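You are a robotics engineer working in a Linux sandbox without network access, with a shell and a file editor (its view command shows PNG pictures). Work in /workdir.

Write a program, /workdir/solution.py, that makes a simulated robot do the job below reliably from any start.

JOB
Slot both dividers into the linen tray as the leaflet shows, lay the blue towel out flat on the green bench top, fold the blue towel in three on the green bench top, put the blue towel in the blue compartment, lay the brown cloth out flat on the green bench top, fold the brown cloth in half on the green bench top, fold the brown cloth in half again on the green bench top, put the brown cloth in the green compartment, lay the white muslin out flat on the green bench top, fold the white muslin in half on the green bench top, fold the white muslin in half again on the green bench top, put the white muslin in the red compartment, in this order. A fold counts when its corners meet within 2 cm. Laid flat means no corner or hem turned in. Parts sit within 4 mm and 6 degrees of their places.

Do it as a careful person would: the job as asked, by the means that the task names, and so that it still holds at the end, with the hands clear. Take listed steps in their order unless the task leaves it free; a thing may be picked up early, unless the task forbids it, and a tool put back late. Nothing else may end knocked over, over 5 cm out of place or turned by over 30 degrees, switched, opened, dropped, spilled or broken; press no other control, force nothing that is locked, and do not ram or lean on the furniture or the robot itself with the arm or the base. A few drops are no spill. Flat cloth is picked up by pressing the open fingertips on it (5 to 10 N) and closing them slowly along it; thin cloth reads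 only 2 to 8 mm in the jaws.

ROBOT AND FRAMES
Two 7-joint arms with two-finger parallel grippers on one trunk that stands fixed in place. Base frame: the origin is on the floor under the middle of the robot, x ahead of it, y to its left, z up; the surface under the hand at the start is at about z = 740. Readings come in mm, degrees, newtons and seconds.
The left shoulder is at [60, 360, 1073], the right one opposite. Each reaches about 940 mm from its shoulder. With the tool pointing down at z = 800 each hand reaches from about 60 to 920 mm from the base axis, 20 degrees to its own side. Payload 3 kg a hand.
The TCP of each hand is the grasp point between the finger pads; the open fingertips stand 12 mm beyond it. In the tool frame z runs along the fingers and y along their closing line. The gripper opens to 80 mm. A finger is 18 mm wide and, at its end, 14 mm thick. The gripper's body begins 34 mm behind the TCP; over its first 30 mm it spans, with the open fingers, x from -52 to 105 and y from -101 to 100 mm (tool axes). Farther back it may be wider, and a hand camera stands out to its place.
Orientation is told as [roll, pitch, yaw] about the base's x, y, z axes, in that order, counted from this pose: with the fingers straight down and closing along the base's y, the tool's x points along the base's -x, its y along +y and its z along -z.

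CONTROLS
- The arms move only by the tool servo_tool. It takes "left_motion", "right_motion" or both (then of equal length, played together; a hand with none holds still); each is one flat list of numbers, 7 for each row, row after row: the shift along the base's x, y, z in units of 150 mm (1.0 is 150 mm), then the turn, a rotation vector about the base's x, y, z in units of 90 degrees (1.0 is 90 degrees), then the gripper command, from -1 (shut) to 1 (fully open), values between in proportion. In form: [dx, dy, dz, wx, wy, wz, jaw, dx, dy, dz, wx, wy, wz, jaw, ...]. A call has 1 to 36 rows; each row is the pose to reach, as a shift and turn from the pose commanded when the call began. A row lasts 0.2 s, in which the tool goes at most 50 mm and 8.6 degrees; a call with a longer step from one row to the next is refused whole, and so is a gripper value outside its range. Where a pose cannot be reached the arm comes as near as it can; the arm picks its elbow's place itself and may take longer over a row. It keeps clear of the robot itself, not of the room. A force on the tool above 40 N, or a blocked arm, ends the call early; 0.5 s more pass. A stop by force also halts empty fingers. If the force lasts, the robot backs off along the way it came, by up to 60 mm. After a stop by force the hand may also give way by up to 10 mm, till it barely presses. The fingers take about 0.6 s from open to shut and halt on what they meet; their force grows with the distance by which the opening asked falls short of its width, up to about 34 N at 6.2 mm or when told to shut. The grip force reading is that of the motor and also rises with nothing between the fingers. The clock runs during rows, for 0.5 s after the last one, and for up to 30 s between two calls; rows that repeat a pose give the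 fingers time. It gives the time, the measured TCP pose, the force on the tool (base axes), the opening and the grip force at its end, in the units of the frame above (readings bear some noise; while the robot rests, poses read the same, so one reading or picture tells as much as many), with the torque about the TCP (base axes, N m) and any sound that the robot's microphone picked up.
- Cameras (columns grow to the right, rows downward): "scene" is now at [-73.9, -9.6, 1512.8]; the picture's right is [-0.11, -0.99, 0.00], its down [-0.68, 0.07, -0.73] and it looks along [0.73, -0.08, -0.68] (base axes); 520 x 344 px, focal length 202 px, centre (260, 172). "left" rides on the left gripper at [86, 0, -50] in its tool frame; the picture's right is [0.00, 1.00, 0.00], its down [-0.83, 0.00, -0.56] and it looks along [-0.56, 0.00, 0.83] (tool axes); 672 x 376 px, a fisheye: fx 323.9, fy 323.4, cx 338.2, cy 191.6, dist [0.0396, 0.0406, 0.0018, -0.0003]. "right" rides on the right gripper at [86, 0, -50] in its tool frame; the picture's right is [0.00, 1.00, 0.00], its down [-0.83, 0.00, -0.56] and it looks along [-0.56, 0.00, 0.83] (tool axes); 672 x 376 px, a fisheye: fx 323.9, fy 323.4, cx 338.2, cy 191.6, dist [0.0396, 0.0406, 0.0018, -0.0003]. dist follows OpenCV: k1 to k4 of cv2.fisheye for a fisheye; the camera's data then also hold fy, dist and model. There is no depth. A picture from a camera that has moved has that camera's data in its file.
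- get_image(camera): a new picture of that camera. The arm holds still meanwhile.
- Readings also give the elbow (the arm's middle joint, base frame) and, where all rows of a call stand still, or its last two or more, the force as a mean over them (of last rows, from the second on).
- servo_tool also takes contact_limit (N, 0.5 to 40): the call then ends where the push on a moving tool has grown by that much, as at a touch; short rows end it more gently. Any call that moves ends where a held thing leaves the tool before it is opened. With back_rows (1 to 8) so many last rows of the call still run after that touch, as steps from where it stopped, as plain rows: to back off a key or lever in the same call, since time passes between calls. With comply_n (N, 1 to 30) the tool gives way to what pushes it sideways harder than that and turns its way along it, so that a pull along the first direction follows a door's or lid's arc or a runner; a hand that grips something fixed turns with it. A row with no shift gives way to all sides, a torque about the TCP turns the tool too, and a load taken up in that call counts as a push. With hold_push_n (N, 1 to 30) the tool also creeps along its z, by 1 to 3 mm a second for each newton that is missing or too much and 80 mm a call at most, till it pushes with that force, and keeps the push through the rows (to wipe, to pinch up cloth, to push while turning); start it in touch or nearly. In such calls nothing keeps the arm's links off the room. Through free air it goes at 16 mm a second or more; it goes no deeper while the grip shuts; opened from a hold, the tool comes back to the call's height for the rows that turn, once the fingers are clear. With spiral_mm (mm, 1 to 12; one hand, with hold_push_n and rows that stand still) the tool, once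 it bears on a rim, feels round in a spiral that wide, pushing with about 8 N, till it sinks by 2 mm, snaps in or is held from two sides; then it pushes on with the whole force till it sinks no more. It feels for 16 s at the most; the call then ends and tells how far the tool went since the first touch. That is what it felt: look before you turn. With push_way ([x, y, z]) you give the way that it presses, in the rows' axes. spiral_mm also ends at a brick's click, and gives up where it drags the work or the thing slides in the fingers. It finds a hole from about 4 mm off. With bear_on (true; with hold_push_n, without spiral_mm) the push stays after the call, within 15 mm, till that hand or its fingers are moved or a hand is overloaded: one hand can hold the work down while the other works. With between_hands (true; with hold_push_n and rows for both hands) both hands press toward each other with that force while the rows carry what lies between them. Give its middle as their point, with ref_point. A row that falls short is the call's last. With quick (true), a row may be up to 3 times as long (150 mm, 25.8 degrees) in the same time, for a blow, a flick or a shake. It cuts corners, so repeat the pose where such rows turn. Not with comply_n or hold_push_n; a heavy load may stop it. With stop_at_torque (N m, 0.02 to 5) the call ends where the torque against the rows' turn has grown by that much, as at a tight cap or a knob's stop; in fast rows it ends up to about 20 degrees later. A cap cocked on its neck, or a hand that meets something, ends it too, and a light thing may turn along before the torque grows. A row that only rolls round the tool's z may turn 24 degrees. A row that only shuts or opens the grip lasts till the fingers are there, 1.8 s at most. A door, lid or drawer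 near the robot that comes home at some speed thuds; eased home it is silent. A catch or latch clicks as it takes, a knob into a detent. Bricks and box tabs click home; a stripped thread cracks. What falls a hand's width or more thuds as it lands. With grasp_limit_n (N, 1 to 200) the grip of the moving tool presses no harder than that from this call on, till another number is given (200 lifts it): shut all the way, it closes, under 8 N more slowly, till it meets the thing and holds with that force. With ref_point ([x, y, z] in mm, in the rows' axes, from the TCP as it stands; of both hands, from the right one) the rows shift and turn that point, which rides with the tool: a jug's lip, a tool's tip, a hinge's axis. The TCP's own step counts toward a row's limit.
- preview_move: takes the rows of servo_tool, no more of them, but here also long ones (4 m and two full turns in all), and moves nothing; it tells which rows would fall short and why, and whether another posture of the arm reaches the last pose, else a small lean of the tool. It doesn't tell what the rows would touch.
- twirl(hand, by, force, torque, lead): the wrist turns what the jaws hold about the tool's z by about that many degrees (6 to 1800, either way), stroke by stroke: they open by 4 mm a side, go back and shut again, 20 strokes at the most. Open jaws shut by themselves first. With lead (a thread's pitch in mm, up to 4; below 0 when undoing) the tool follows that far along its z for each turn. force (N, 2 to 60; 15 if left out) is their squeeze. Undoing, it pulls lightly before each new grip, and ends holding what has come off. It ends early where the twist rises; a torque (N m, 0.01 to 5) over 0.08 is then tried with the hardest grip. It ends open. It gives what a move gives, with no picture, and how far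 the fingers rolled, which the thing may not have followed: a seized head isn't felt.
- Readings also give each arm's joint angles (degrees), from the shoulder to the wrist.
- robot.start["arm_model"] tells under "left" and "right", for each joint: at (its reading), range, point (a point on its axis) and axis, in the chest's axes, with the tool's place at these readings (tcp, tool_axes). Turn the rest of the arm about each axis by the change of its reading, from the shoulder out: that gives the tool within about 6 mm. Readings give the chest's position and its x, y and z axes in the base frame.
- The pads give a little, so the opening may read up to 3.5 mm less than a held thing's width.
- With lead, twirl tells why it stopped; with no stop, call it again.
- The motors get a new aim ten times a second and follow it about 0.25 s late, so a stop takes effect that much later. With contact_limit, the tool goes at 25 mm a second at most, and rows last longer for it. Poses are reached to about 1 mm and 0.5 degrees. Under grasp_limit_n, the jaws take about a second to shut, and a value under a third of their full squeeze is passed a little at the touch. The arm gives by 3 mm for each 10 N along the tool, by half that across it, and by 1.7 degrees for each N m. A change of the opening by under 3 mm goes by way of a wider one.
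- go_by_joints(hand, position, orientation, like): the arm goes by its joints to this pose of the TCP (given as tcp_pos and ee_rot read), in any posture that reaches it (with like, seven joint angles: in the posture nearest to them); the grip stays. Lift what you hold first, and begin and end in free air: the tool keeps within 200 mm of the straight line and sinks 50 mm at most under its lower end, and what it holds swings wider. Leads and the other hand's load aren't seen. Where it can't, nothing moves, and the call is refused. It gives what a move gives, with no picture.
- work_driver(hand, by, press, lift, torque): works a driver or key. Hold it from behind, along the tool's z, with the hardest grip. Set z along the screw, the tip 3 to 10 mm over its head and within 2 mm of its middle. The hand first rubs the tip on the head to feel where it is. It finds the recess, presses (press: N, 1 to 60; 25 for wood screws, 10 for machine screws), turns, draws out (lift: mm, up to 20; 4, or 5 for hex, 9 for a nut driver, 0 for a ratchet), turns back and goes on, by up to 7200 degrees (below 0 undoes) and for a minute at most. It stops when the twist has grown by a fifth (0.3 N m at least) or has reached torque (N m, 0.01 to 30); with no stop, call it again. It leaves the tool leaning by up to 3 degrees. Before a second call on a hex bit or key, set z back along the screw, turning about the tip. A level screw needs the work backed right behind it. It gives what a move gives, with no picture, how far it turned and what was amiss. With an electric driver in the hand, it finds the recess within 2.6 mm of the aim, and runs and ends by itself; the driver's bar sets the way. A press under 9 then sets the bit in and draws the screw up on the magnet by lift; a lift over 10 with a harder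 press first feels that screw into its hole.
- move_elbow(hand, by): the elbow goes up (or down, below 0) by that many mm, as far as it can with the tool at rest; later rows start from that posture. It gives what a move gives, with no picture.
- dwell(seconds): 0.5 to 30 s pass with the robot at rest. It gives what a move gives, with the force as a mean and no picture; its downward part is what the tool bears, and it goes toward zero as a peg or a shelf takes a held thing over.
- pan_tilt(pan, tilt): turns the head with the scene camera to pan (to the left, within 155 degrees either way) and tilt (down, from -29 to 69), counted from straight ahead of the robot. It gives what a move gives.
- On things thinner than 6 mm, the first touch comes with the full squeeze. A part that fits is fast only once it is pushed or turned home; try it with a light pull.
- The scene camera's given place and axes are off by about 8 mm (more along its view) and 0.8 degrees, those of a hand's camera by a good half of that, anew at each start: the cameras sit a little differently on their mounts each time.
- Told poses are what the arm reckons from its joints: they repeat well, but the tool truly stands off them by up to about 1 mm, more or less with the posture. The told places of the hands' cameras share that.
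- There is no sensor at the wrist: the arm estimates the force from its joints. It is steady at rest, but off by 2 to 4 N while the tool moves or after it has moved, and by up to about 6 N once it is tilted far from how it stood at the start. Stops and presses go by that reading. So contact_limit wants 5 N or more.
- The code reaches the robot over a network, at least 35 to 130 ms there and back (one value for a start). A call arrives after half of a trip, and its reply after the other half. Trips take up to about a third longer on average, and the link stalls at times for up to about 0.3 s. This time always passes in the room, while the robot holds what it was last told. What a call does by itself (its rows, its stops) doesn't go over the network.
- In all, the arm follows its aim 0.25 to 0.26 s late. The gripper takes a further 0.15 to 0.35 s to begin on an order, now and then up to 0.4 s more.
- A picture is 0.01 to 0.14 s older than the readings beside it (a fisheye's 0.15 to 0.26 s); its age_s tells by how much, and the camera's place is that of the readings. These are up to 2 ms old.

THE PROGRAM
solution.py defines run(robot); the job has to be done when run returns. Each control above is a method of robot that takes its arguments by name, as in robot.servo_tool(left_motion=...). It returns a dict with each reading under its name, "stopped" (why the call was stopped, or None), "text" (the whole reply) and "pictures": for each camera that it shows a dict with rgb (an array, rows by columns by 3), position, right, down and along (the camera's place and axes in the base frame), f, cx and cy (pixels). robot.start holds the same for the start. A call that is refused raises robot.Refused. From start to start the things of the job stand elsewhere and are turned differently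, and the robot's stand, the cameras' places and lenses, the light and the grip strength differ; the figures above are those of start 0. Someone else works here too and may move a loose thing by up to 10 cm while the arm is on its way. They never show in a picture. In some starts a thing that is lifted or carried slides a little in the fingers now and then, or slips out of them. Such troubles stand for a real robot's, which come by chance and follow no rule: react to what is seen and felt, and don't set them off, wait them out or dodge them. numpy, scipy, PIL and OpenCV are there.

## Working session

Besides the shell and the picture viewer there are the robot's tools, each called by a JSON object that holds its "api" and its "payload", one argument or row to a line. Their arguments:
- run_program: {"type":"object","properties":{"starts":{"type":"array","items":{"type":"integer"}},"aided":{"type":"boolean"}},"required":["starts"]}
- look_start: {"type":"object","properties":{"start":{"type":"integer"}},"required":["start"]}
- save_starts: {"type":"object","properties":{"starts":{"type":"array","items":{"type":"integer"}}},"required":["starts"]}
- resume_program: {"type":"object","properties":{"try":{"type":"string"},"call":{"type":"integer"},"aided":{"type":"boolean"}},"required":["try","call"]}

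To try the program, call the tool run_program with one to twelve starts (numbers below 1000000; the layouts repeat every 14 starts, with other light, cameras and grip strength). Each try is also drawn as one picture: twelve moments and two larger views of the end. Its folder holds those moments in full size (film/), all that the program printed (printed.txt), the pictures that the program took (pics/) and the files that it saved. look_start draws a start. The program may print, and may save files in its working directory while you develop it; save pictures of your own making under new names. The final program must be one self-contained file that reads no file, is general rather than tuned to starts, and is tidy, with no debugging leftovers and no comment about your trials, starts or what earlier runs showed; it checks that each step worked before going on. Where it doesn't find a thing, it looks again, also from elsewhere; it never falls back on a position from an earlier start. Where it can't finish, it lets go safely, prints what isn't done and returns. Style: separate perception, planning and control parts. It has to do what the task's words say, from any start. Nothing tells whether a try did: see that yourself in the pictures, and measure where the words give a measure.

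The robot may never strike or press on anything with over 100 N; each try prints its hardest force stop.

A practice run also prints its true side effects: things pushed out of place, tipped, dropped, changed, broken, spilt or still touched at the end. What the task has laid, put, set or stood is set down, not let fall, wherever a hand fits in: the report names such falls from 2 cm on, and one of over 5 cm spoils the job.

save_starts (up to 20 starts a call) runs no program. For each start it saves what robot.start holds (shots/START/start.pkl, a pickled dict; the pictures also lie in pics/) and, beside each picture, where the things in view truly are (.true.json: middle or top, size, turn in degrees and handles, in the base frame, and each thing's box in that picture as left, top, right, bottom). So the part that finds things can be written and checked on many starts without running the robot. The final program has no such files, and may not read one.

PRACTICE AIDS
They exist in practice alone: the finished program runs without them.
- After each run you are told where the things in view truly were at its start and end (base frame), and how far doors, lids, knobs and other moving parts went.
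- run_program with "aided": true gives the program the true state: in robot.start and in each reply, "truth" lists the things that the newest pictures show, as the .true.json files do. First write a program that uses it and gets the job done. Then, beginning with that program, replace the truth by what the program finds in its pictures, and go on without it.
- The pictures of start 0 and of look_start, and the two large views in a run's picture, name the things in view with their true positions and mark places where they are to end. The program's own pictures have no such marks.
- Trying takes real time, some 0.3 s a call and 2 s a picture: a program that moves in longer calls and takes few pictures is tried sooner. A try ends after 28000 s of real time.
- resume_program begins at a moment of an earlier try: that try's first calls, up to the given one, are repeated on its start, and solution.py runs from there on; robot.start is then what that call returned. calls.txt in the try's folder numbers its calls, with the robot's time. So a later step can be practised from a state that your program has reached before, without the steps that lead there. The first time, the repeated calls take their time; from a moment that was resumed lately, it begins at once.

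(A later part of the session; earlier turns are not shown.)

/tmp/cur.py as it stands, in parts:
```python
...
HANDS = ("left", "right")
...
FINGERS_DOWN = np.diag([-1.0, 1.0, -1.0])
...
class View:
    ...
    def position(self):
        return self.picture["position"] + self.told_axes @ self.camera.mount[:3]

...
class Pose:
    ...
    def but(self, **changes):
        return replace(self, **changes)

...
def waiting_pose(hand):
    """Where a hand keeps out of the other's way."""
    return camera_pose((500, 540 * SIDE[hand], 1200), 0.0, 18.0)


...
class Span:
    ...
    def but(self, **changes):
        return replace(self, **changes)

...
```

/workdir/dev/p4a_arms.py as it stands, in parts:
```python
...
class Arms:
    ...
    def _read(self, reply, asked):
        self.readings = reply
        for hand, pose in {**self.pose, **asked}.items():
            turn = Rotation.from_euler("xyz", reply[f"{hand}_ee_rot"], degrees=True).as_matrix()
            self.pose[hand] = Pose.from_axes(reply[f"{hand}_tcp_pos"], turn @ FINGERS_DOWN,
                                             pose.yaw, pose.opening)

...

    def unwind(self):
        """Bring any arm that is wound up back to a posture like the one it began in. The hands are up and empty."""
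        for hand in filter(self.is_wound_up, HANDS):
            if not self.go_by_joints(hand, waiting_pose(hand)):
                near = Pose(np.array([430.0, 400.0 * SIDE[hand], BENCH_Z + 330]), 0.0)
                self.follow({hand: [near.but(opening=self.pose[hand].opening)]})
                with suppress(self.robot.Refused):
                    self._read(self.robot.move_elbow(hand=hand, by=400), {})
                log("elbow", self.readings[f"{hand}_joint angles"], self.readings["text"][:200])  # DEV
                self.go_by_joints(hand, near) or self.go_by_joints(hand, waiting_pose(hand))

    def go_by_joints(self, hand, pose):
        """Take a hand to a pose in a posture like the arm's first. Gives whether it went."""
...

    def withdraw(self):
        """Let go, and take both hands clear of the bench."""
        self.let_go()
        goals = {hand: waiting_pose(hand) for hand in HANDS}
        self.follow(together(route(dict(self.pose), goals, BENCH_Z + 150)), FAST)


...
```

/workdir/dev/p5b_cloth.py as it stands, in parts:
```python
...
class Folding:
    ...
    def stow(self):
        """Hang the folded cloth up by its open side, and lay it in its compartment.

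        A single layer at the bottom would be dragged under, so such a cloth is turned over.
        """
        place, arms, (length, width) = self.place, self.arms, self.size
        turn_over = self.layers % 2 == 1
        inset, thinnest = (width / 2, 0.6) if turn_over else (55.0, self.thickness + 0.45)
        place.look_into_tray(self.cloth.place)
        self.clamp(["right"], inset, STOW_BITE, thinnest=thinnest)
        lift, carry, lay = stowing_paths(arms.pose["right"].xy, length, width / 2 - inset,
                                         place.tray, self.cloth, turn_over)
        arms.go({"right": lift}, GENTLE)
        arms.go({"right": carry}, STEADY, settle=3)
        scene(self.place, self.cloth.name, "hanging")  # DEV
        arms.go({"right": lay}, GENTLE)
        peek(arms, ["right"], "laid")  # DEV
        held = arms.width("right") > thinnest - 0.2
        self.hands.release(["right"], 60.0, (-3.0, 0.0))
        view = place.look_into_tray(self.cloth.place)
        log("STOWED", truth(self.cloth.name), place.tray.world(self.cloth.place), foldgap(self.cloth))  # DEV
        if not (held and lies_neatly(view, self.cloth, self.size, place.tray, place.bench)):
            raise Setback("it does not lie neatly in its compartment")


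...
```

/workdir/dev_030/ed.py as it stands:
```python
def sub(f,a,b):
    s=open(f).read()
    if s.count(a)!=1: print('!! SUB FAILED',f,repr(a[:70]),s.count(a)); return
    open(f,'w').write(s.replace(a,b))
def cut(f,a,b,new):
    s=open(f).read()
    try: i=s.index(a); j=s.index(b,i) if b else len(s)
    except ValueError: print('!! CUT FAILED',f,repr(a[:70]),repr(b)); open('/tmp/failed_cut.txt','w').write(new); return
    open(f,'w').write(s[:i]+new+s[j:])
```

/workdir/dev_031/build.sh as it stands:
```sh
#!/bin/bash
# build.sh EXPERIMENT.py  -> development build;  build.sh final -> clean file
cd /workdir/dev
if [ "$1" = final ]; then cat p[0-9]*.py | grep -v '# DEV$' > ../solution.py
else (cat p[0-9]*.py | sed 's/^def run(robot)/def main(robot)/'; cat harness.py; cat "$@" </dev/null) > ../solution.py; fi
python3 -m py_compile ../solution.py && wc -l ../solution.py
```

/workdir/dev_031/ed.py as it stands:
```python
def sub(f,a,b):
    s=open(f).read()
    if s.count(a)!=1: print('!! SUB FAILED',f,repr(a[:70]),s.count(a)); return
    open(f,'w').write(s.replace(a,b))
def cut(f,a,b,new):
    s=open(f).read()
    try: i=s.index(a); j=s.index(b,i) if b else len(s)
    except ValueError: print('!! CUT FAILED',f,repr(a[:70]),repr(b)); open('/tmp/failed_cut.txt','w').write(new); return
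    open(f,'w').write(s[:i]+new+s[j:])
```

```bash
cd /workdir/dev; cat > /tmp/x.py <<'EOF'
from ed import *
cut('p4a_arms.py','''    def unwind(self):''','''    def withdraw(self):''','''    def unwind(self):
        """Take any arm that is wound up to its waiting pose by its joints, in a posture like the one it began in."""
        for hand in filter(self.is_wound_up, HANDS):
            pose = waiting_pose(hand).but(opening=self.pose[hand].opening)
            turn = Rotation.from_matrix(pose.axes @ FINGERS_DOWN.T).as_euler("xyz", degrees=True)
            with suppress(self.robot.Refused):
                reply = self.robot.go_by_joints(hand=hand, position=pose.position.tolist(), orientation=turn.tolist(),
                                                like=list(self.robot.start[f"{hand}_joint angles"]))
                self._read(reply, {hand: pose})

''')
EOF
PYTHONPATH=. python3 /tmp/x.py; grep -n "def is_wound_up" -A26 p4a_arms.py; cat bycall.py; grep -E "\] (hanging|STOWED)" ../runs/031_start8/log.txt | cut -c1-60; grep -E "\] (hanging|STOWED)" ../runs/031_start9/log.txt | cut -c1-60;  ls ../runs/031_start8/pics | tail -8
```

```text
133:    def is_wound_up(self, hand):
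134-        """Whether the arm's elbow has rolled over, its wrist is bent backward, or a joint stands at its stop."""
135-        angles = np.array(self.readings[f"{hand}_joint angles"])
136-        spare = np.abs(angles[:, None] - self.robot.start["arm_model"][hand]["range"]).min()
137-        if abs(angles[2]) > 85 or angles[5] < 0 or spare < 4: log("joints", hand, angles)  # DEV
138-        return abs(angles[2]) > 85 or angles[5] < 0 or spare < 4
139-
140-    def unwind(self):
141-        """Take any arm that is wound up to its waiting pose by its joints, in a posture like the one it began in."""
142-        for hand in filter(self.is_wound_up, HANDS):
143-            pose = waiting_pose(hand).but(opening=self.pose[hand].opening)
144-            turn = Rotation.from_matrix(pose.axes @ FINGERS_DOWN.T).as_euler("xyz", degrees=True)
145-            with suppress(self.robot.Refused):
146-                reply = self.robot.go_by_joints(hand=hand, position=pose.position.tolist(), orientation=turn.tolist(),
147-                                                like=list(self.robot.start[f"{hand}_joint angles"]))
148-                self._read(reply, {hand: pose})
149-
150-    def withdraw(self):
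151-        """Let go, and take both hands clear of the bench."""
152-        self.let_go()
153-        goals = {hand: waiting_pose(hand) for hand in HANDS}
154-        self.follow(together(route(dict(self.pose), goals, BENCH_Z + 150)), FAST)
155-
156-
157-class Eyes:
158-    """Takes the hand cameras' pictures."""
159-
# bycall.py cols scale run:call,call ... -> v/m.png   (log call numbers of get_image; optional crop x0,y0,x1,y1 as run:calls:crop)
__name__='x'
exec(open('/workdir/dev/t_seg.py').read())
cols,sc=int(sys.argv[1]),float(sys.argv[2]); ims=[]
for spec in sys.argv[3:]:
    run,calls,*crop=spec.split(':'); es=load_run('/workdir/runs/'+run)[3]
    for c in calls.split(','):
        e=[e for e in es if e['call']==int(c)][0]; im=Image.open(e['file']).convert('RGB')
        if crop: im=im.crop(tuple(map(int,crop[0].split(','))))
        k=sc*672/im.width; im=np.array(im.resize((int(im.width*k),int(im.height*k)),Image.LANCZOS)); cv2.putText(im,f'{run[-7:]} {c}',(2,12),0,0.4,(255,0,0),1); ims.append(im)
H=max(i.shape[0] for i in ims); W=max(i.shape[1] for i in ims)
ims=[np.pad(i,((0,H-i.shape[0]),(0,W-i.shape[1]),(0,0))) for i in ims]; ims+=[0*ims[0]]*(-len(ims)%cols)
save('/workdir/v/m.png',np.vstack([np.hstack(ims[i:i+cols]) for i in range(0,len(ims),cols)]))
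[199   334s w  824] hanging ([[939, -705, 843], [927, -723, 
[205   346s w  862] STOWED ([[877, -722, 749], [587, -721, 7
[365   620s w 1601] hanging ([[943, -556, 970], [965, -562, 
[370   628s w 1629] STOWED ([[757, -556, 769], [778, -561, 7
[513   872s w 2243] hanging ([[756, -554, 962], [749, -553, 
[518   879s w 2297] STOWED ([[571, -554, 766], [570, -557, 7
[207   354s w  838] hanging ([[1003, -613, 834], [932, -626,
[213   367s w  875] STOWED ([[878, -634, 751], [585, -632, 7
[368   637s w 1583] hanging ([[915, -434, 932], [921, -430, 
[373   644s w 1612] STOWED ([[758, -452, 752], [758, -451, 7
[514   887s w 2232] hanging ([[737, -443, 940], [737, -439, 
[519   895s w 2286] STOWED ([[571, -455, 757], [568, -452, 7
548_right.json
548_right.png
556_scene.json
556_scene.png
559_scene.json
559_scene.png
564_right.json
564_right.png
```

```bash
cd /workdir/dev; python3 bycall.py 3 0.8 031_start8:365,370,513,518 031_start9:373,519 2>&1 | tail -3
```

```text
(no output)
```

View /workdir/v/m.png

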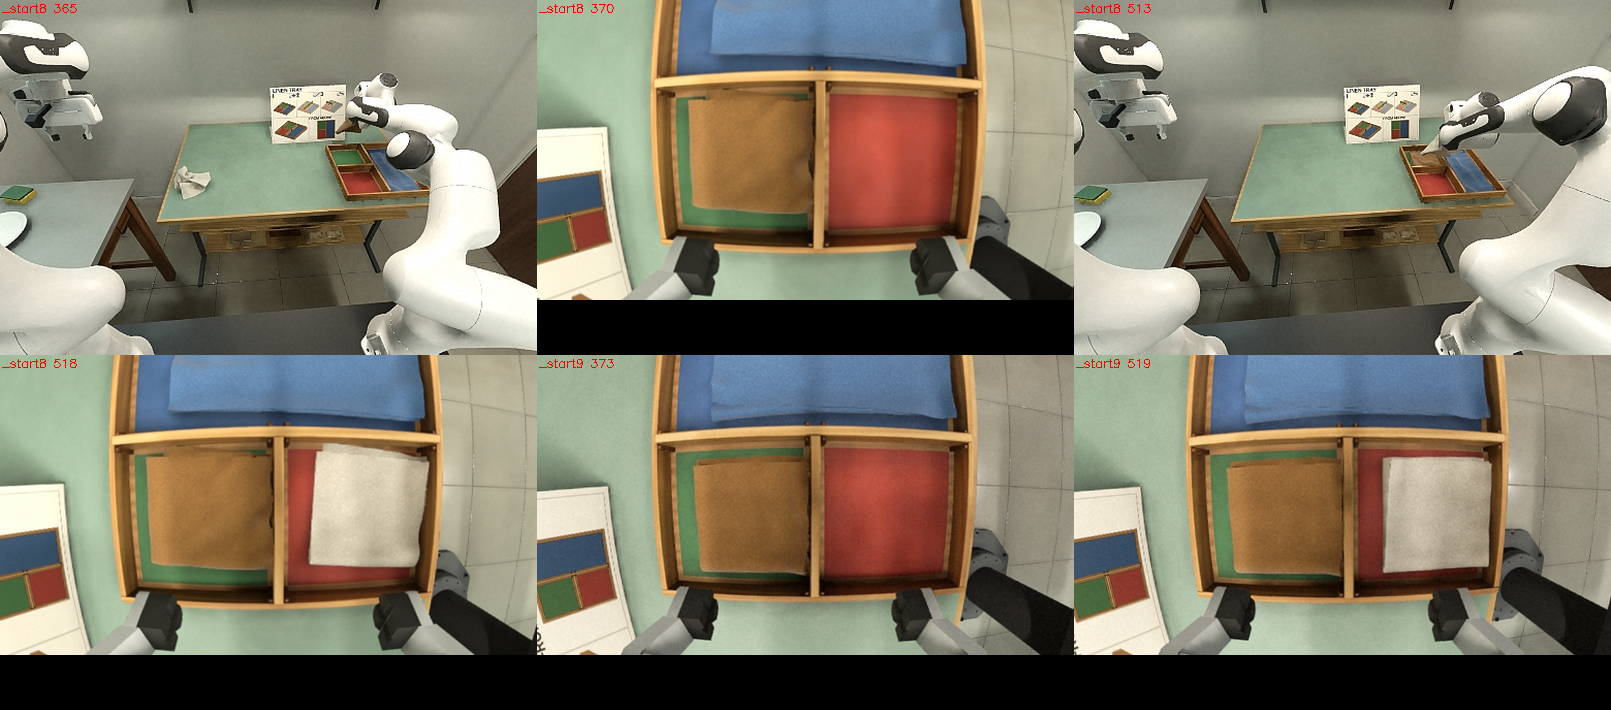

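```bash
cd /workdir/dev; cat > /tmp/x.py <<'EOF'
from ed import *
sub('p5b_cloth.py','(55.0, self.thickness + 0.45)','(40.0, self.thickness + 0.45)')
sub('p5b_cloth.py','''        A single layer at the bottom would be dragged under, so such a cloth is turned over.
''','''        It is held near its loose corners, so that they don't droop. A single layer at the bottom
        would be dragged under, so such a cloth is held by its middle and turned over.
''')
EOF
PYTHONPATH=. python3 /tmp/x.py; ./build.sh final; timeout 200 python3 smoke.py 2>&1 | tail -8; ./build.sh final; cd ..; grep -nE "DEV|log\(|truth|pickle|peek|scene\(" solution.py; awk 'length>120' solution.py | wc -l; python3 -m pyflakes solution.py 2>&1 | head; cp solution.py dev/final_041.py
```

```text
2572 ../solution.py
  aside (850, -100) [945. 221.]
  aside (620, 120) [899. 201.]
  aside (880, 150) [899. 201.]
-50 white muslin ok 210
  aside (700, 0) [664. 201.]
  aside (850, -100) [710. 221.]
  aside (620, 120) [664. 201.]
  aside (880, 150) [664. 201.]
2572 ../solution.py
153:# Colours as log(red/green), log(blue/green), counted from the green of the bench top.
236:        log = np.log(rgb + 4.0)
607:                        - 0.4 * min(self.bluntness, 6) - 0.8 * np.log(12 * self.mottle + 0.25)
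758:    shade = np.log(view.sample(grid.points(TRAY_FLOOR_Z))[0].sum(axis=-1) + 12)
1287:    return logistic(np.log(chances[i] * chances[j]) + 1.8 * outline.area / np.prod(cloth.size) - 0.1
0
python3.13: No module named pyflakes
```

{"api": "run_program", "payload": {
  "starts": [200,201,202,203,204,205,206,207,208,209,210,211]
}}

```text
start 200: the program ran to its end; ended at 2417 s after 1385 calls; force stops 0; side effects: none; picture: runs/041_start200/film.png
truly, at the start (base frame, mm): long divider middle [781.0, -344.0, 761.0], turned -96.0 degrees; short divider middle [909.0, -158.0, 761.0], turned 16.0 degrees; blue towel middle [677.0, -174.0, 758.0], its own corners [[745.0, -74.0, 741.0], [649.0, -130.0, 741.0], [614.0, -191.0, 782.0], [779.0, -253.0, 741.0]], 27% lying open; green bench top top [913.0, -195.0, 740.0], turned -90.0 degrees; blue compartment top [756.0, -666.0, 746.0], turned -90.0 degrees; brown cloth middle [820.0, 72.0, 756.0], its own corners [[867.0, 102.0, 741.0], [813.0, 166.0, 772.0], [714.0, 77.0, 741.0], [894.0, -38.0, 742.0]], 35% lying open; green compartment top [847.0, -483.0, 746.0], turned -90.0 degrees; white muslin middle [707.0, 315.0, 755.0], its own corners [[767.0, 330.0, 741.0], [709.0, 364.0, 742.0], [562.0, 316.0, 741.0], [773.0, 213.0, 741.0]], 40% lying open; red compartment top [664.0, -483.0, 746.0], turned -90.0 degrees
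truly, at the end (base frame, mm): long divider middle [761.0, -580.0, 767.0], turned -90.0 degrees; short divider middle [760.0, -488.0, 767.0], turned 0.0 degrees; blue towel middle [761.0, -679.0, 751.0], its own corners [[624.0, -611.0, 769.0], [904.0, -615.0, 758.0], [907.0, -723.0, 760.0], [615.0, -741.0, 757.0]], 33% lying open; green bench top top [913.0, -195.0, 740.0], turned -90.0 degrees; blue compartment top [760.0, -671.0, 746.0], turned -90.0 degrees; brown cloth middle [847.0, -491.0, 750.0], its own corners [[778.0, -546.0, 758.0], [769.0, -541.0, 748.0], [766.0, -538.0, 752.0], [788.0, -555.0, 750.0]], 26% lying open; green compartment top [851.0, -488.0, 746.0], turned -90.0 degrees; white muslin middle [684.0, -34.0, 748.0], its own corners [[689.0, 104.0, 748.0], [834.0, -101.0, 742.0], [610.0, -203.0, 741.0], [634.0, 52.0, 761.0]], 58% lying open; red compartment top [668.0, -489.0, 746.0], turned -90.0 degrees; linen tray middle [760.0, -580.0, 760.0], turned -90.0 degrees
truly, parts that move: gift box left front ear turns from 90 (shut) to 0 (open) degrees: -0 at the start, -0 to -0 on the way, -0 at the end; gift box left side turns from 90 (shut) to 0 (open) degrees: 0 at the start, 0 to 0 on the way, 0 at the end; gift box left back ear turns from 90 (shut) to 0 (open) degrees: 0 at the start, 0 to 0 on the way, 0 at the end; gift box left lid wing turns from 90 (shut) to 0 (open) degrees: 0 at the start, 0 to 0 on the way, 0 at the end
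   55 s  The long divider sits in its slots.
   91 s  The short divider sits in its slots.
  536 s  The blue towel lies flat.
  597 s  The blue towel is folded to 2 layers.
  647 s  The blue towel is folded to 3 layers.
  714 s  The blue towel lies in its compartment.
  872 s  The brown cloth lies flat.
  927 s  The brown cloth is folded to 2 layers.
  998 s  The brown cloth is folded to 4 layers.
 1061 s  The brown cloth lies in its compartment.
 1177 s  The white muslin lies flat.
 1232 s  The white muslin is folded to 2 layers.
 1302 s  The white muslin is folded to 4 layers.
 1364 s  Trying again: it does not lie neatly in its compartment.
 1372 s  Trying again: it is not to be seen on the bench.
 1810 s  The white muslin lies flat.
 1866 s  The white muslin is folded to 2 layers.
 1939 s  The white muslin is folded to 4 layers.
 2003 s  Trying again: it does not lie neatly in its compartment.
 2010 s  Trying again: it is not to be seen on the bench.
 2282 s  The white muslin lies flat.
 2355 s  Trying again: the fold is not neat.
Could not lay out, fold and put away the white muslin: it does not come flat.
Not done: lay out, fold and put away the white muslin

start 201: the program ran to its end; ended at 1523 s after 831 calls; force stops 0; side effects: none; picture: runs/041_start201/film.png
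truly, at the start (base frame, mm): long divider middle [745.0, -336.0, 761.0], turned -88.0 degrees; short divider middle [897.0, -150.0, 761.0], turned -10.0 degrees; blue towel middle [713.0, -184.0, 758.0], its own corners [[783.0, -79.0, 741.0], [674.0, -122.0, 741.0], [659.0, -182.0, 783.0], [770.0, -229.0, 741.0]], 26% lying open; green bench top top [913.0, -195.0, 740.0], turned -90.0 degrees; blue compartment top [756.0, -666.0, 746.0], turned -90.0 degrees; brown cloth middle [768.0, 59.0, 756.0], its own corners [[838.0, 99.0, 741.0], [757.0, 159.0, 766.0], [649.0, 34.0, 741.0], [869.0, -18.0, 742.0]], 36% lying open; green compartment top [847.0, -483.0, 746.0], turned -90.0 degrees; white muslin middle [714.0, 287.0, 755.0], its own corners [[792.0, 309.0, 741.0], [724.0, 347.0, 749.0], [572.0, 301.0, 741.0], [772.0, 172.0, 741.0]], 40% lying open; red compartment top [664.0, -483.0, 746.0], turned -90.0 degrees
truly, at the end (base frame, mm): long divider middle [760.0, -577.0, 767.0], turned -90.0 degrees; short divider middle [760.0, -484.0, 767.0], turned 0.0 degrees; blue towel middle [759.0, -669.0, 749.0], its own corners [[617.0, -605.0, 758.0], [906.0, -608.0, 750.0], [909.0, -723.0, 755.0], [614.0, -735.0, 754.0]], 35% lying open; green bench top top [913.0, -195.0, 740.0], turned -90.0 degrees; blue compartment top [760.0, -668.0, 746.0], turned -90.0 degrees; brown cloth middle [854.0, -488.0, 752.0], its own corners [[784.0, -539.0, 752.0], [787.0, -534.0, 753.0], [772.0, -544.0, 747.0], [783.0, -544.0, 748.0]], 25% lying open; green compartment top [852.0, -485.0, 746.0], turned -90.0 degrees; white muslin middle [667.0, -491.0, 751.0], its own corners [[595.0, -544.0, 751.0], [602.0, -542.0, 753.0], [591.0, -546.0, 750.0], [593.0, -547.0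, 751.0]], 25% lying open; red compartment top [669.0, -485.0, 746.0], turned -90.0 degrees; linen tray middle [760.0, -576.0, 760.0], turned -90.0 degrees
truly, parts that move: gift box left front ear turns from 90 (shut) to 0 (open) degrees: -0 at the start, -0 to -0 on the way, -0 at the end; gift box left side turns from 90 (shut) to 0 (open) degrees: 0 at the start, 0 to 0 on the way, 0 at the end; gift box left back ear turns from 90 (shut) to 0 (open) degrees: 0 at the start, 0 to 0 on the way, 0 at the end; gift box left lid wing turns from 90 (shut) to 0 (open) degrees: 0 at the start, 0 to 0 on the way, 0 at the end
   56 s  The long divider sits in its slots.
   94 s  The short divider sits in its slots.
  465 s  The blue towel lies flat.
  520 s  The blue towel is folded to 2 layers.
  568 s  The blue towel is folded to 3 layers.
  634 s  The blue towel lies in its compartment.
  854 s  The brown cloth lies flat.
  910 s  The brown cloth is folded to 2 layers.
  973 s  The brown cloth is folded to 4 layers.
 1036 s  The brown cloth lies in its compartment.
 1337 s  The white muslin lies flat.
 1393 s  The white muslin is folded to 2 layers.
 1454 s  The white muslin is folded to 4 layers.
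 1520 s  The white muslin lies in its compartment.
The dividers are in their slots, and the three cloths lie folded in their compartments.

start 202: the program ran to its end; ended at 2428 s after 1340 calls; force stops 0; side effects: none; picture: runs/041_start202/film.png
truly, at the start (base frame, mm): long divider middle [764.0, -382.0, 761.0], turned -92.0 degrees; short divider middle [856.0, -245.0, 761.0], turned 2.0 degrees; blue towel middle [674.0, -221.0, 760.0], its own corners [[748.0, -128.0, 741.0], [649.0, -179.0, 741.0], [621.0, -246.0, 788.0], [773.0, -281.0, 741.0]], 25% lying open; green bench top top [913.0, -245.0, 740.0], turned -90.0 degrees; blue compartment top [756.0, -716.0, 746.0], turned -90.0 degrees; brown cloth middle [731.0, 2.0, 755.0], its own corners [[795.0, 43.0, 741.0], [662.0, 82.0, 762.0], [634.0, 1.0, 741.0], [830.0, -86.0, 741.0]], 36% lying open; green compartment top [847.0, -533.0, 746.0], turned -90.0 degrees; white muslin middle [729.0, 286.0, 755.0], its own corners [[780.0, 300.0, 741.0], [715.0, 338.0, 741.0], [590.0, 276.0, 741.0], [794.0, 214.0, 741.0]], 31% lying open; red compartment top [664.0, -533.0, 746.0], turned -90.0 degrees
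truly, at the end (base frame, mm): long divider middle [760.0, -627.0, 767.0], turned -90.0 degrees; short divider middle [759.0, -535.0, 767.0], turned -180.0 degrees; blue towel middle [756.0, -710.0, 750.0], its own corners [[606.0, -653.0, 750.0], [898.0, -638.0, 750.0], [907.0, -743.0, 754.0], [614.0, -778.0, 755.0]], 34% lying open; green bench top top [913.0, -245.0, 740.0], turned -90.0 degrees; blue compartment top [760.0, -719.0, 746.0], turned -90.0 degrees; brown cloth middle [849.0, -539.0, 749.0], its own corners [[781.0, -606.0, 748.0], [783.0, -603.0, 749.0], [783.0, -599.0, 750.0], [780.0, -600.0, 747.0]], 26% lying open; green compartment top [850.0, -535.0, 746.0], turned -90.0 degrees; white muslin middle [709.0, -69.0, 742.0], its own corners [[850.0, 67.0, 741.0], [581.0, 68.0, 749.0], [573.0, -207.0, 744.0], [840.0, -205.0, 758.0]], 98% lying open; red compartment top [667.0, -536.0, 746.0], turned -90.0 degrees; linen tray middle [759.0, -627.0, 760.0], turned -90.0 degrees; side plate middle [440.0, 845.0, 830.0], turned 0.0 degrees
truly, parts that move: gift box left front ear turns from 90 (shut) to 0 (open) degrees: -0 at the start, -0 to -0 on the way, -0 at the end; gift box left side turns from 90 (shut) to 0 (open) degrees: 0 at the start, 0 to 0 on the way, 0 at the end; gift box left back ear turns from 90 (shut) to 0 (open) degrees: 0 at the start, 0 to 0 on the way, 0 at the end; gift box left lid wing turns from 90 (shut) to 0 (open) degrees: 0 at the start, 0 to 0 on the way, 0 at the end
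   56 s  The long divider sits in its slots.
   75 s  Trying again: stopped in row 8 (right hand): the held thing left the tool; the commanded pose is now the measured one.
  149 s  The short divider had fallen over, and is stood up.
  181 s  The short divider sits in its slots.
  396 s  The blue towel lies flat.
  445 s  The blue towel is folded to 2 layers.
  495 s  The blue towel is folded to 3 layers.
  565 s  The blue towel lies in its compartment.
  897 s  The brown cloth lies flat.
  953 s  The brown cloth is folded to 2 layers.
 1028 s  The brown cloth is folded to 4 layers.
 1096 s  The brown cloth lies in its compartment.
 1402 s  The white muslin lies flat.
 1461 s  The white muslin is folded to 2 layers.
 1534 s  The white muslin is folded to 4 layers.
 1598 s  Trying again: it does not lie neatly in its compartment.
 1606 s  Trying again: it is not to be seen on the bench.
 1772 s  The white muslin lies flat.
 1830 s  The white muslin is folded to 2 layers.
 1906 s  The white muslin is folded to 4 layers.
 1971 s  Trying again: it does not lie neatly in its compartment.
 1979 s  Trying again: it is not to be seen on the bench.
Could not lay out, fold and put away the white muslin: it does not come flat.
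Not done: lay out, fold and put away the white muslin

start 203: the program ran to its end; ended at 1977 s after 1129 calls; force stops 3, the hardest at 40 N; side effects: none; picture: runs/041_start203/film.png
truly, at the start (base frame, mm): long divider middle [721.0, -338.0, 761.0], turned -92.0 degrees; short divider middle [899.0, -173.0, 761.0], turned 18.0 degrees; blue towel middle [694.0, -177.0, 758.0], its own corners [[747.0, -75.0, 741.0], [673.0, -130.0, 741.0], [632.0, -197.0, 789.0], [798.0, -273.0, 741.0]], 28% lying open; green bench top top [913.0, -195.0, 740.0], turned -90.0 degrees; blue compartment top [756.0, -666.0, 746.0], turned -90.0 degrees; brown cloth middle [807.0, 51.0, 755.0], its own corners [[875.0, 88.0, 741.0], [774.0, 151.0, 767.0], [690.0, 49.0, 741.0], [888.0, -59.0, 742.0]], 38% lying open; green compartment top [847.0, -483.0, 746.0], turned -90.0 degrees; white muslin middle [721.0, 315.0, 758.0], its own corners [[797.0, 335.0, 741.0], [732.0, 373.0, 747.0], [614.0, 317.0, 741.0], [781.0, 210.0, 741.0]], 31% lying open; red compartment top [664.0, -483.0, 746.0], turned -90.0 degrees
truly, at the end (base frame, mm): long divider middle [761.0, -578.0, 767.0], turned -90.0 degrees; short divider middle [760.0, -485.0, 767.0], turned 0.0 degrees; blue towel middle [759.0, -670.0, 749.0], its own corners [[616.0, -598.0, 758.0], [909.0, -608.0, 750.0], [909.0, -726.0, 752.0], [615.0, -732.0, 753.0]], 35% lying open; green bench top top [913.0, -195.0, 740.0], turned -90.0 degrees; blue compartment top [762.0, -669.0, 746.0], turned -90.0 degrees; brown cloth middle [857.0, -492.0, 752.0], its own corners [[798.0, -540.0, 764.0], [797.0, -544.0, 767.0], [778.0, -547.0, 753.0], [800.0, -549.0, 758.0]], 26% lying open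; green compartment top [852.0, -485.0, 746.0], turned -90.0 degrees; white muslin middle [662.0, -488.0, 749.0], its own corners [[593.0, -548.0, 752.0], [604.0, -557.0, 747.0], [603.0, -555.0, 750.0], [593.0, -547.0, 747.0]], 27% lying open; red compartment top [669.0, -486.0, 746.0], turned -90.0 degrees; linen tray middle [761.0, -577.0, 760.0], turned -90.0 degrees
truly, parts that move: gift box left front ear turns from 90 (shut) to 0 (open) degrees: -0 at the start, -0 to -0 on the way, -0 at the end; gift box left side turns from 90 (shut) to 0 (open) degrees: 0 at the start, 0 to 0 on the way, 0 at the end; gift box left back ear turns from 90 (shut) to 0 (open) degrees: 0 at the start, 0 to 0 on the way, 0 at the end; gift box left lid wing turns from 90 (shut) to 0 (open) degrees: 0 at the start, 0 to 0 on the way, 0 at the end
   54 s  The long divider sits in its slots.
   91 s  The short divider sits in its slots.
  221 s  The blue towel lies flat.
  267 s  The blue towel is folded to 2 layers.
  318 s  The blue towel is folded to 3 layers.
  384 s  The blue towel lies in its compartment.
  529 s  The brown cloth lies flat.
  605 s  Trying again: the fold is not neat.
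 1418 s  The brown cloth lies flat.
 1469 s  The brown cloth is folded to 2 layers.
 1532 s  The brown cloth is folded to 4 layers.
 1594 s  The brown cloth lies in its compartment.
 1784 s  The white muslin lies flat.
 1838 s  The white muslin is folded to 2 layers.
 1912 s  The white muslin is folded to 4 layers.
 1974 s  The white muslin lies in its compartment.
The dividers are in their slots, and the three cloths lie folded in their compartments.

start 204: the program ran to its end; ended at 1233 s after 719 calls; force stops 0; side effects: none; picture: runs/041_start204/film.png
truly, at the start (base frame, mm): long divider middle [761.0, -332.0, 761.0], turned -88.0 degrees; short divider middle [917.0, -175.0, 761.0], turned 28.0 degrees; blue towel middle [694.0, -177.0, 758.0], its own corners [[747.0, -75.0, 741.0], [673.0, -130.0, 741.0], [632.0, -197.0, 789.0], [798.0, -273.0, 741.0]], 28% lying open; green bench top top [913.0, -195.0, 740.0], turned -90.0 degrees; blue compartment top [756.0, -666.0, 746.0], turned -90.0 degrees; brown cloth middle [776.0, 62.0, 757.0], its own corners [[840.0, 96.0, 741.0], [747.0, 164.0, 768.0], [677.0, 61.0, 745.0], [831.0, -22.0, 741.0]], 34% lying open; green compartment top [847.0, -483.0, 746.0], turned -90.0 degrees; white muslin middle [748.0, 314.0, 758.0], its own corners [[812.0, 323.0, 741.0], [754.0, 369.0, 742.0], [640.0, 316.0, 742.0], [814.0, 223.0, 741.0]], 30% lying open; red compartment top [664.0, -483.0, 746.0], turned -90.0 degrees
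truly, at the end (base frame, mm): long divider middle [761.0, -577.0, 767.0], turned -90.0 degrees; short divider middle [761.0, -484.0, 767.0], turned 0.0 degrees; blue towel middle [758.0, -669.0, 749.0], its own corners [[906.0, -733.0, 751.0], [609.0, -730.0, 749.0], [617.0, -602.0, 758.0], [902.0, -626.0, 760.0]], 35% lying open; green bench top top [913.0, -195.0, 740.0], turned -90.0 degrees; blue compartment top [760.0, -668.0, 746.0], turned -90.0 degrees; brown cloth middle [851.0, -493.0, 750.0], its own corners [[777.0, -551.0, 748.0], [787.0, -546.0, 761.0], [785.0, -553.0, 747.0], [780.0, -555.0, 748.0]], 26% lying open; green compartment top [852.0, -485.0, 746.0], turned -90.0 degrees; white muslin middle [667.0, -489.0, 750.0], its own corners [[596.0, -548.0, 748.0], [594.0, -546.0, 748.0], [594.0, -546.0, 754.0], [603.0, -547.0, 746.0]], 26% lying open; red compartment top [669.0, -484.0, 746.0], turned -90.0 degrees; linen tray middle [760.0, -576.0, 760.0], turned -90.0 degrees
truly, parts that move: gift box left front ear turns from 90 (shut) to 0 (open) degrees: -0 at the start, -0 to -0 on the way, -0 at the end; gift box left side turns from 90 (shut) to 0 (open) degrees: 0 at the start, 0 to 0 on the way, 0 at the end; gift box left back ear turns from 90 (shut) to 0 (open) degrees: 0 at the start, 0 to 0 on the way, 0 at the end; gift box left lid wing turns from 90 (shut) to 0 (open) degrees: 0 at the start, 0 to 0 on the way, 0 at the end
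   55 s  The long divider sits in its slots.
   91 s  The short divider sits in its slots.
  233 s  The blue towel lies flat.
  281 s  The blue towel is folded to 2 layers.
  328 s  The blue towel is folded to 3 layers.
  393 s  The blue towel lies in its compartment.
  572 s  The brown cloth lies flat.
  625 s  The brown cloth is folded to 2 layers.
  688 s  The brown cloth is folded to 4 layers.
  749 s  The brown cloth lies in its compartment.
 1030 s  The white muslin lies flat.
 1096 s  The white muslin is folded to 2 layers.
 1166 s  The white muslin is folded to 4 layers.
 1230 s  The white muslin lies in its compartment.
The dividers are in their slots, and the three cloths lie folded in their compartments.

start 205: the program ran to its end; ended at 1050 s after 620 calls; force stops 1, the hardest at 40 N; side effects: none; picture: runs/041_start205/film.png
truly, at the start (base frame, mm): long divider middle [749.0, -235.0, 761.0], turned -92.0 degrees; short divider middle [856.0, -101.0, 761.0], turned -23.0 degrees; blue towel middle [726.0, -78.0, 758.0], its own corners [[799.0, 28.0, 749.0], [699.0, -31.0, 741.0], [679.0, -116.0, 788.0], [784.0, -156.0, 741.0]], 29% lying open; green bench top top [913.0, -95.0, 740.0], turned -90.0 degrees; blue compartment top [756.0, -566.0, 746.0], turned -90.0 degrees; brown cloth middle [770.0, 180.0, 758.0], its own corners [[854.0, 245.0, 745.0], [758.0, 256.0, 773.0], [723.0, 196.0, 741.0], [852.0, 79.0, 741.0]], 31% lying open; green compartment top [847.0, -383.0, 746.0], turned -90.0 degrees; white muslin middle [719.0, 424.0, 755.0], its own corners [[772.0, 436.0, 741.0], [704.0, 466.0, 752.0], [572.0, 409.0, 744.0], [797.0, 357.0, 741.0]], 37% lying open; red compartment top [664.0, -383.0,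 746.0], turned -90.0 degrees; linen tray middle [756.0, -475.0, 760.0], turned -90.0 degrees
truly, at the end (base frame, mm): long divider middle [763.0, -480.0, 767.0], turned -90.0 degrees; short divider middle [763.0, -388.0, 767.0], turned 0.0 degrees; blue towel middle [762.0, -571.0, 749.0], its own corners [[911.0, -631.0, 749.0], [614.0, -629.0, 751.0], [621.0, -507.0, 766.0], [908.0, -508.0, 756.0]], 36% lying open; green bench top top [913.0, -95.0, 740.0], turned -90.0 degrees; blue compartment top [763.0, -571.0, 746.0], turned -90.0 degrees; brown cloth middle [852.0, -399.0, 749.0], its own corners [[784.0, -457.0, 749.0], [779.0, -452.0, 747.0], [778.0, -454.0, 748.0], [785.0, -460.0, 748.0]], 27% lying open; green compartment top [855.0, -388.0, 746.0], turned -90.0 degrees; white muslin middle [667.0, -393.0, 752.0], its own corners [[596.0, -456.0, 751.0], [594.0, -439.0, 750.0], [591.0, -439.0, 747.0], [601.0, -453.0, 751.0]], 25% lying open; red compartment top [672.0, -388.0, 746.0], turned -90.0 degrees; linen tray middle [763.0, -480.0, 760.0], turned -90.0 degrees
truly, parts that move: gift box left front ear turns from 90 (shut) to 0 (open) degrees: -0 at the start, -0 to -0 on the way, -0 at the end; gift box left side turns from 90 (shut) to 0 (open) degrees: 0 at the start, 0 to 0 on the way, 0 at the end; gift box left back ear turns from 90 (shut) to 0 (open) degrees: 0 at the start, 0 to 0 on the way, 0 at the end; gift box left lid wing turns from 90 (shut) to 0 (open) degrees: 0 at the start, 0 to 0 on the way, 0 at the end
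   54 s  The long divider sits in its slots.
   91 s  The short divider sits in its slots.
  209 s  The blue towel lies flat.
  265 s  The blue towel is folded to 2 layers.
  312 s  The blue towel is folded to 3 layers.
  378 s  The blue towel lies in its compartment.
  498 s  The brown cloth lies flat.
  553 s  The brown cloth is folded to 2 layers.
  622 s  The brown cloth is folded to 4 layers.
  681 s  The brown cloth lies in its compartment.
  862 s  The white muslin lies flat.
  916 s  The white muslin is folded to 2 layers.
  985 s  The white muslin is folded to 4 layers.
 1046 s  The white muslin lies in its compartment.
The dividers are in their slots, and the three cloths lie folded in their compartments.

start 206: the program ran to its end; ended at 2521 s after 1401 calls; force stops 4, the hardest at 61 N; side effects: none; picture: runs/041_start206/film.png
truly, at the start (base frame, mm): long divider middle [739.0, -344.0, 761.0], turned -87.0 degrees; short divider middle [907.0, -209.0, 761.0], turned 9.0 degrees; blue towel middle [645.0, -164.0, 758.0], its own corners [[707.0, -63.0, 742.0], [617.0, -109.0, 741.0], [588.0, -194.0, 785.0], [688.0, -234.0, 741.0]], 26% lying open; green bench top top [913.0, -195.0, 740.0], turned -90.0 degrees; blue compartment top [756.0, -666.0, 746.0], turned -90.0 degrees; brown cloth middle [732.0, 77.0, 756.0], its own corners [[802.0, 107.0, 741.0], [715.0, 141.0, 772.0], [626.0, 65.0, 741.0], [825.0, -15.0, 742.0]], 34% lying open; green compartment top [847.0, -483.0, 746.0], turned -90.0 degrees; white muslin middle [708.0, 318.0, 756.0], its own corners [[767.0, 334.0, 741.0], [712.0, 359.0, 741.0], [592.0, 333.0, 742.0], [772.0, 222.0, 741.0]], 33% lying open; red compartment top [664.0, -483.0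, 746.0], turned -90.0 degrees
truly, at the end (base frame, mm): long divider middle [762.0, -577.0, 767.0], turned -90.0 degrees; short divider middle [762.0, -485.0, 767.0], turned 0.0 degrees; blue towel middle [759.0, -666.0, 749.0], its own corners [[904.0, -598.0, 751.0], [677.0, -668.0, 760.0], [612.0, -725.0, 756.0], [906.0, -724.0, 754.0]], 35% lying open; green bench top top [913.0, -195.0, 740.0], turned -90.0 degrees; blue compartment top [761.0, -668.0, 746.0], turned -90.0 degrees; brown cloth middle [852.0, -494.0, 751.0], its own corners [[782.0, -552.0, 747.0], [796.0, -541.0, 746.0], [785.0, -547.0, 751.0], [784.0, -553.0, 751.0]], 24% lying open; green compartment top [853.0, -485.0, 746.0], turned -90.0 degrees; white muslin middle [708.0, 317.0, 755.0], its own corners [[767.0, 334.0, 741.0], [712.0, 359.0, 741.0], [590.0, 335.0, 742.0], [773.0, 222.0, 741.0]], 35% lying open; red compartment top [670.0, -485.0, 746.0], turned -90.0 degrees; linen tray middle [762.0, -577.0, 760.0], turned -90.0 degrees
truly, parts that move: gift box left front ear turns from 90 (shut) to 0 (open) degrees: -0 at the start, -0 to -0 on the way, -0 at the end; gift box left side turns from 90 (shut) to 0 (open) degrees: 0 at the start, 0 to 0 on the way, 0 at the end; gift box left back ear turns from 90 (shut) to 0 (open) degrees: 0 at the start, 0 to 0 on the way, 0 at the end; gift box left lid wing turns from 90 (shut) to 0 (open) degrees: 0 at the start, 0 to 0 on the way, 0 at the end
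   54 s  The long divider sits in its slots.
   91 s  The short divider sits in its slots.
 1338 s  The blue towel lies flat.
 1392 s  The blue towel is folded to 2 layers.
 1442 s  The blue towel is folded to 3 layers.
 1508 s  The blue towel lies in its compartment.
 1674 s  The brown cloth lies flat.
 1738 s  The brown cloth is folded to 2 layers.
 1808 s  The brown cloth is folded to 4 layers.
 1869 s  Trying again: it does not lie neatly in its compartment.
 1877 s  Trying again: it is not to be seen on the bench.
 2332 s  The brown cloth lies flat.
 2385 s  The brown cloth is folded to 2 layers.
 2448 s  The brown cloth is folded to 4 layers.
 2512 s  The brown cloth lies in its compartment.
Could not lay out, fold and put away the white muslin: it does not come flat.
Not done: lay out, fold and put away the white muslin

start 207: the program ran to its end; ended at 2374 s after 1329 calls; force stops 0; side effects: none; picture: runs/041_start207/film.png
truly, at the start (base frame, mm): long divider middle [726.0, -336.0, 761.0], turned -88.0 degrees; short divider middle [876.0, -176.0, 761.0], turned 29.0 degrees; blue towel middle [744.0, -174.0, 757.0], its own corners [[817.0, -67.0, 741.0], [725.0, -119.0, 741.0], [573.0, -269.0, 741.0], [795.0, -251.0, 742.0]], 34% lying open; green bench top top [913.0, -195.0, 740.0], turned -90.0 degrees; blue compartment top [756.0, -666.0, 746.0], turned -90.0 degrees; brown cloth middle [764.0, 56.0, 755.0], its own corners [[844.0, 109.0, 741.0], [736.0, 132.0, 775.0], [661.0, 43.0, 746.0], [866.0, -31.0, 742.0]], 39% lying open; green compartment top [847.0, -483.0, 746.0], turned -90.0 degrees; white muslin middle [692.0, 319.0, 755.0], its own corners [[760.0, 345.0, 741.0], [692.0, 378.0, 749.0], [543.0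, 315.0, 742.0], [753.0, 225.0, 741.0]], 39% lying open; red compartment top [664.0, -483.0, 746.0], turned -90.0 degrees
truly, at the end (base frame, mm): long divider middle [760.0, -581.0, 767.0], turned -90.0 degrees; short divider middle [760.0, -489.0, 767.0], turned 0.0 degrees; blue towel middle [759.0, -670.0, 749.0], its own corners [[908.0, -730.0, 751.0], [614.0, -733.0, 752.0], [617.0, -608.0, 769.0], [896.0, -604.0, 771.0]], 34% lying open; green bench top top [913.0, -195.0, 740.0], turned -90.0 degrees; blue compartment top [760.0, -672.0, 746.0], turned -90.0 degrees; brown cloth middle [844.0, -494.0, 749.0], its own corners [[783.0, -560.0, 751.0], [774.0, -554.0, 748.0], [772.0, -558.0, 752.0], [786.0, -564.0, 749.0]], 27% lying open; green compartment top [851.0, -489.0, 746.0], turned -90.0 degrees; white muslin middle [663.0, -497.0, 753.0], its own corners [[602.0, -561.0, 754.0], [605.0, -560.0, 747.0], [592.0, -550.0, 748.0], [590.0, -546.0, 748.0]], 23% lying open; red compartment top [668.0, -490.0, 746.0], turned -90.0 degrees; linen tray middle [759.0, -581.0, 760.0], turned -90.0 degrees
truly, parts that move: gift box left front ear turns from 90 (shut) to 0 (open) degrees: -0 at the start, -0 to -0 on the way, -0 at the end; gift box left side turns from 90 (shut) to 0 (open) degrees: 0 at the start, 0 to 0 on the way, 0 at the end; gift box left back ear turns from 90 (shut) to 0 (open) degrees: 0 at the start, 0 to 0 on the way, 0 at the end; gift box left lid wing turns from 90 (shut) to 0 (open) degrees: 0 at the start, 0 to 0 on the way, 0 at the end
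   57 s  The long divider sits in its slots.
   95 s  The short divider sits in its slots.
  300 s  The blue towel lies flat.
  352 s  The blue towel is folded to 2 layers.
  401 s  The blue towel is folded to 3 layers.
  470 s  The blue towel lies in its compartment.
  636 s  The brown cloth lies flat.
  694 s  The brown cloth is folded to 2 layers.
  765 s  The brown cloth is folded to 4 layers.
  827 s  The brown cloth lies in its compartment.
 1064 s  The white muslin lies flat.
 1121 s  The white muslin is folded to 2 layers.
 1184 s  The white muslin is folded to 4 layers.
 1247 s  Trying again: it does not lie neatly in its compartment.
 1255 s  Trying again: it is not to be seen on the bench.
 1639 s  The white muslin lies flat.
 1719 s  Trying again: the fold is not neat.
 2178 s  The white muslin lies flat.
 2235 s  The white muslin is folded to 2 layers.
 2307 s  The white muslin is folded to 4 layers.
 2370 s  The white muslin lies in its compartment.
The dividers are in their slots, and the three cloths lie folded in their compartments.

start 208: the program ran to its end; ended at 1194 s after 688 calls; force stops 0; side effects: none; picture: runs/041_start208/film.png
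truly, at the start (base frame, mm): long divider middle [807.0, -381.0, 761.0], turned -91.0 degrees; short divider middle [849.0, -270.0, 761.0], turned -26.0 degrees; blue towel middle [694.0, -227.0, 758.0], its own corners [[747.0, -125.0, 741.0], [673.0, -180.0, 741.0], [632.0, -247.0, 789.0], [798.0, -323.0, 741.0]], 28% lying open; blue compartment top [756.0, -716.0, 746.0], turned -90.0 degrees; brown cloth middle [752.0, 8.0, 756.0], its own corners [[818.0, 45.0, 741.0], [727.0, 67.0, 776.0], [666.0, 28.0, 746.0], [854.0, -69.0, 741.0]], 33% lying open; green compartment top [847.0, -533.0, 746.0], turned -90.0 degrees; white muslin middle [714.0, 237.0, 755.0], its own corners [[792.0, 259.0, 741.0], [724.0, 297.0, 749.0], [572.0, 251.0, 741.0], [772.0, 122.0, 741.0]], 40% lying open; red compartment top [664.0, -533.0, 746.0], turned -90.0 degrees
truly, at the end (base frame, mm): long divider middle [763.0, -630.0, 767.0], turned -90.0 degrees; short divider middle [762.0, -537.0, 767.0], turned 0.0 degrees; blue towel middle [761.0, -714.0, 752.0], its own corners [[900.0, -768.0, 751.0], [625.0, -781.0, 756.0], [616.0, -658.0, 760.0], [909.0, -661.0, 759.0]], 34% lying open; green bench top top [913.0, -245.0, 740.0], turned -90.0 degrees; blue compartment top [762.0, -721.0, 746.0], turned -90.0 degrees; brown cloth middle [851.0, -543.0, 749.0], its own corners [[783.0, -605.0, 748.0], [780.0, -599.0, 748.0], [778.0, -601.0, 747.0], [789.0, -600.0, 759.0]], 26% lying open; green compartment top [854.0, -538.0, 746.0], turned -90.0 degrees; white muslin middle [668.0, -542.0, 753.0], its own corners [[589.0, -583.0, 747.0], [594.0, -598.0, 750.0], [611.0, -599.0, 767.0], [604.0, -571.0, 746.0]], 24% lying open; red compartment top [671.0, -538.0, 746.0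], turned -90.0 degrees; linen tray middle [762.0, -629.0, 760.0], turned -90.0 degrees; side plate middle [440.0, 845.0, 830.0], turned 0.0 degrees
truly, parts that move: gift box left front ear turns from 90 (shut) to 0 (open) degrees: -0 at the start, -0 to -0 on the way, -0 at the end; gift box left side turns from 90 (shut) to 0 (open) degrees: 0 at the start, 0 to 0 on the way, 0 at the end; gift box left back ear turns from 90 (shut) to 0 (open) degrees: 0 at the start, 0 to 0 on the way, 0 at the end; gift box left lid wing turns from 90 (shut) to 0 (open) degrees: 0 at the start, 0 to 0 on the way, 0 at the end
   54 s  The long divider sits in its slots.
   90 s  The short divider sits in its slots.
  278 s  The blue towel lies flat.
  333 s  The blue towel is folded to 2 layers.
  381 s  The blue towel is folded to 3 layers.
  448 s  The blue towel lies in its compartment.
  641 s  The brown cloth lies flat.
  695 s  The brown cloth is folded to 2 layers.
  766 s  The brown cloth is folded to 4 layers.
  829 s  The brown cloth lies in its compartment.
 1004 s  The white muslin lies flat.
 1059 s  The white muslin is folded to 2 layers.
 1130 s  The white muslin is folded to 4 layers.
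 1191 s  The white muslin lies in its compartment.
The dividers are in their slots, and the three cloths lie folded in their compartments.

start 209: the program ran to its end; ended at 1368 s after 743 calls; force stops 1, the hardest at 40 N; side effects: none; picture: runs/041_start209/film.png
truly, at the start (base frame, mm): long divider middle [759.0, -340.0, 761.0], turned -85.0 degrees; short divider middle [911.0, -213.0, 761.0], turned -35.0 degrees; blue towel middle [726.0, -179.0, 758.0], its own corners [[792.0, -81.0, 741.0], [708.0, -140.0, 741.0], [675.0, -220.0, 782.0], [823.0, -264.0, 741.0]], 27% lying open; green bench top top [913.0, -195.0, 740.0], turned -90.0 degrees; blue compartment top [756.0, -666.0, 746.0], turned -90.0 degrees; brown cloth middle [828.0, 57.0, 759.0], its own corners [[885.0, 78.0, 741.0], [799.0, 153.0, 768.0], [730.0, 59.0, 741.0], [874.0, -14.0, 742.0]], 31% lying open; green compartment top [847.0, -483.0, 746.0], turned -90.0 degrees; white muslin middle [729.0, 310.0, 756.0], its own corners [[788.0, 328.0, 741.0], [724.0, 387.0, 741.0], [583.0, 308.0, 742.0], [798.0, 219.0, 741.0]], 38% lying open; red compartment top [664.0, -483.0, 746.0], turned -90.0 degrees
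truly, at the end (base frame, mm): long divider middle [781.0, -577.0, 767.0], turned -90.0 degrees; short divider middle [781.0, -485.0, 767.0], turned 1.0 degrees; blue towel middle [778.0, -662.0, 751.0], its own corners [[913.0, -714.0, 750.0], [638.0, -723.0, 750.0], [632.0, -605.0, 760.0], [925.0, -597.0, 759.0]], 35% lying open; green bench top top [913.0, -195.0, 740.0], turned -90.0 degrees; blue compartment top [781.0, -668.0, 746.0], turned -90.0 degrees; brown cloth middle [871.0, -497.0, 753.0], its own corners [[800.0, -546.0, 756.0], [800.0, -540.0, 755.0], [796.0, -550.0, 747.0], [798.0, -550.0, 748.0]], 23% lying open; green compartment top [872.0, -484.0, 746.0], turned -90.0 degrees; white muslin middle [687.0, -490.0, 749.0], its own corners [[617.0, -551.0, 747.0], [624.0, -554.0, 761.0], [624.0, -552.0, 762.0], [616.0, -549.0, 747.0]], 26% lying open; red compartment top [689.0, -485.0, 746.0], turned -90.0 degrees; linen tray middle [781.0, -576.0, 760.0], turned -90.0 degrees
truly, parts that move: gift box left front ear turns from 90 (shut) to 0 (open) degrees: -0 at the start, -0 to -0 on the way, -0 at the end; gift box left side turns from 90 (shut) to 0 (open) degrees: 0 at the start, 0 to 0 on the way, 0 at the end; gift box left back ear turns from 90 (shut) to 0 (open) degrees: 0 at the start, 0 to 0 on the way, 0 at the end; gift box left lid wing turns from 90 (shut) to 0 (open) degrees: 0 at the start, 0 to 0 on the way, 0 at the end
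   55 s  Trying again: the long divider did not find its slots.
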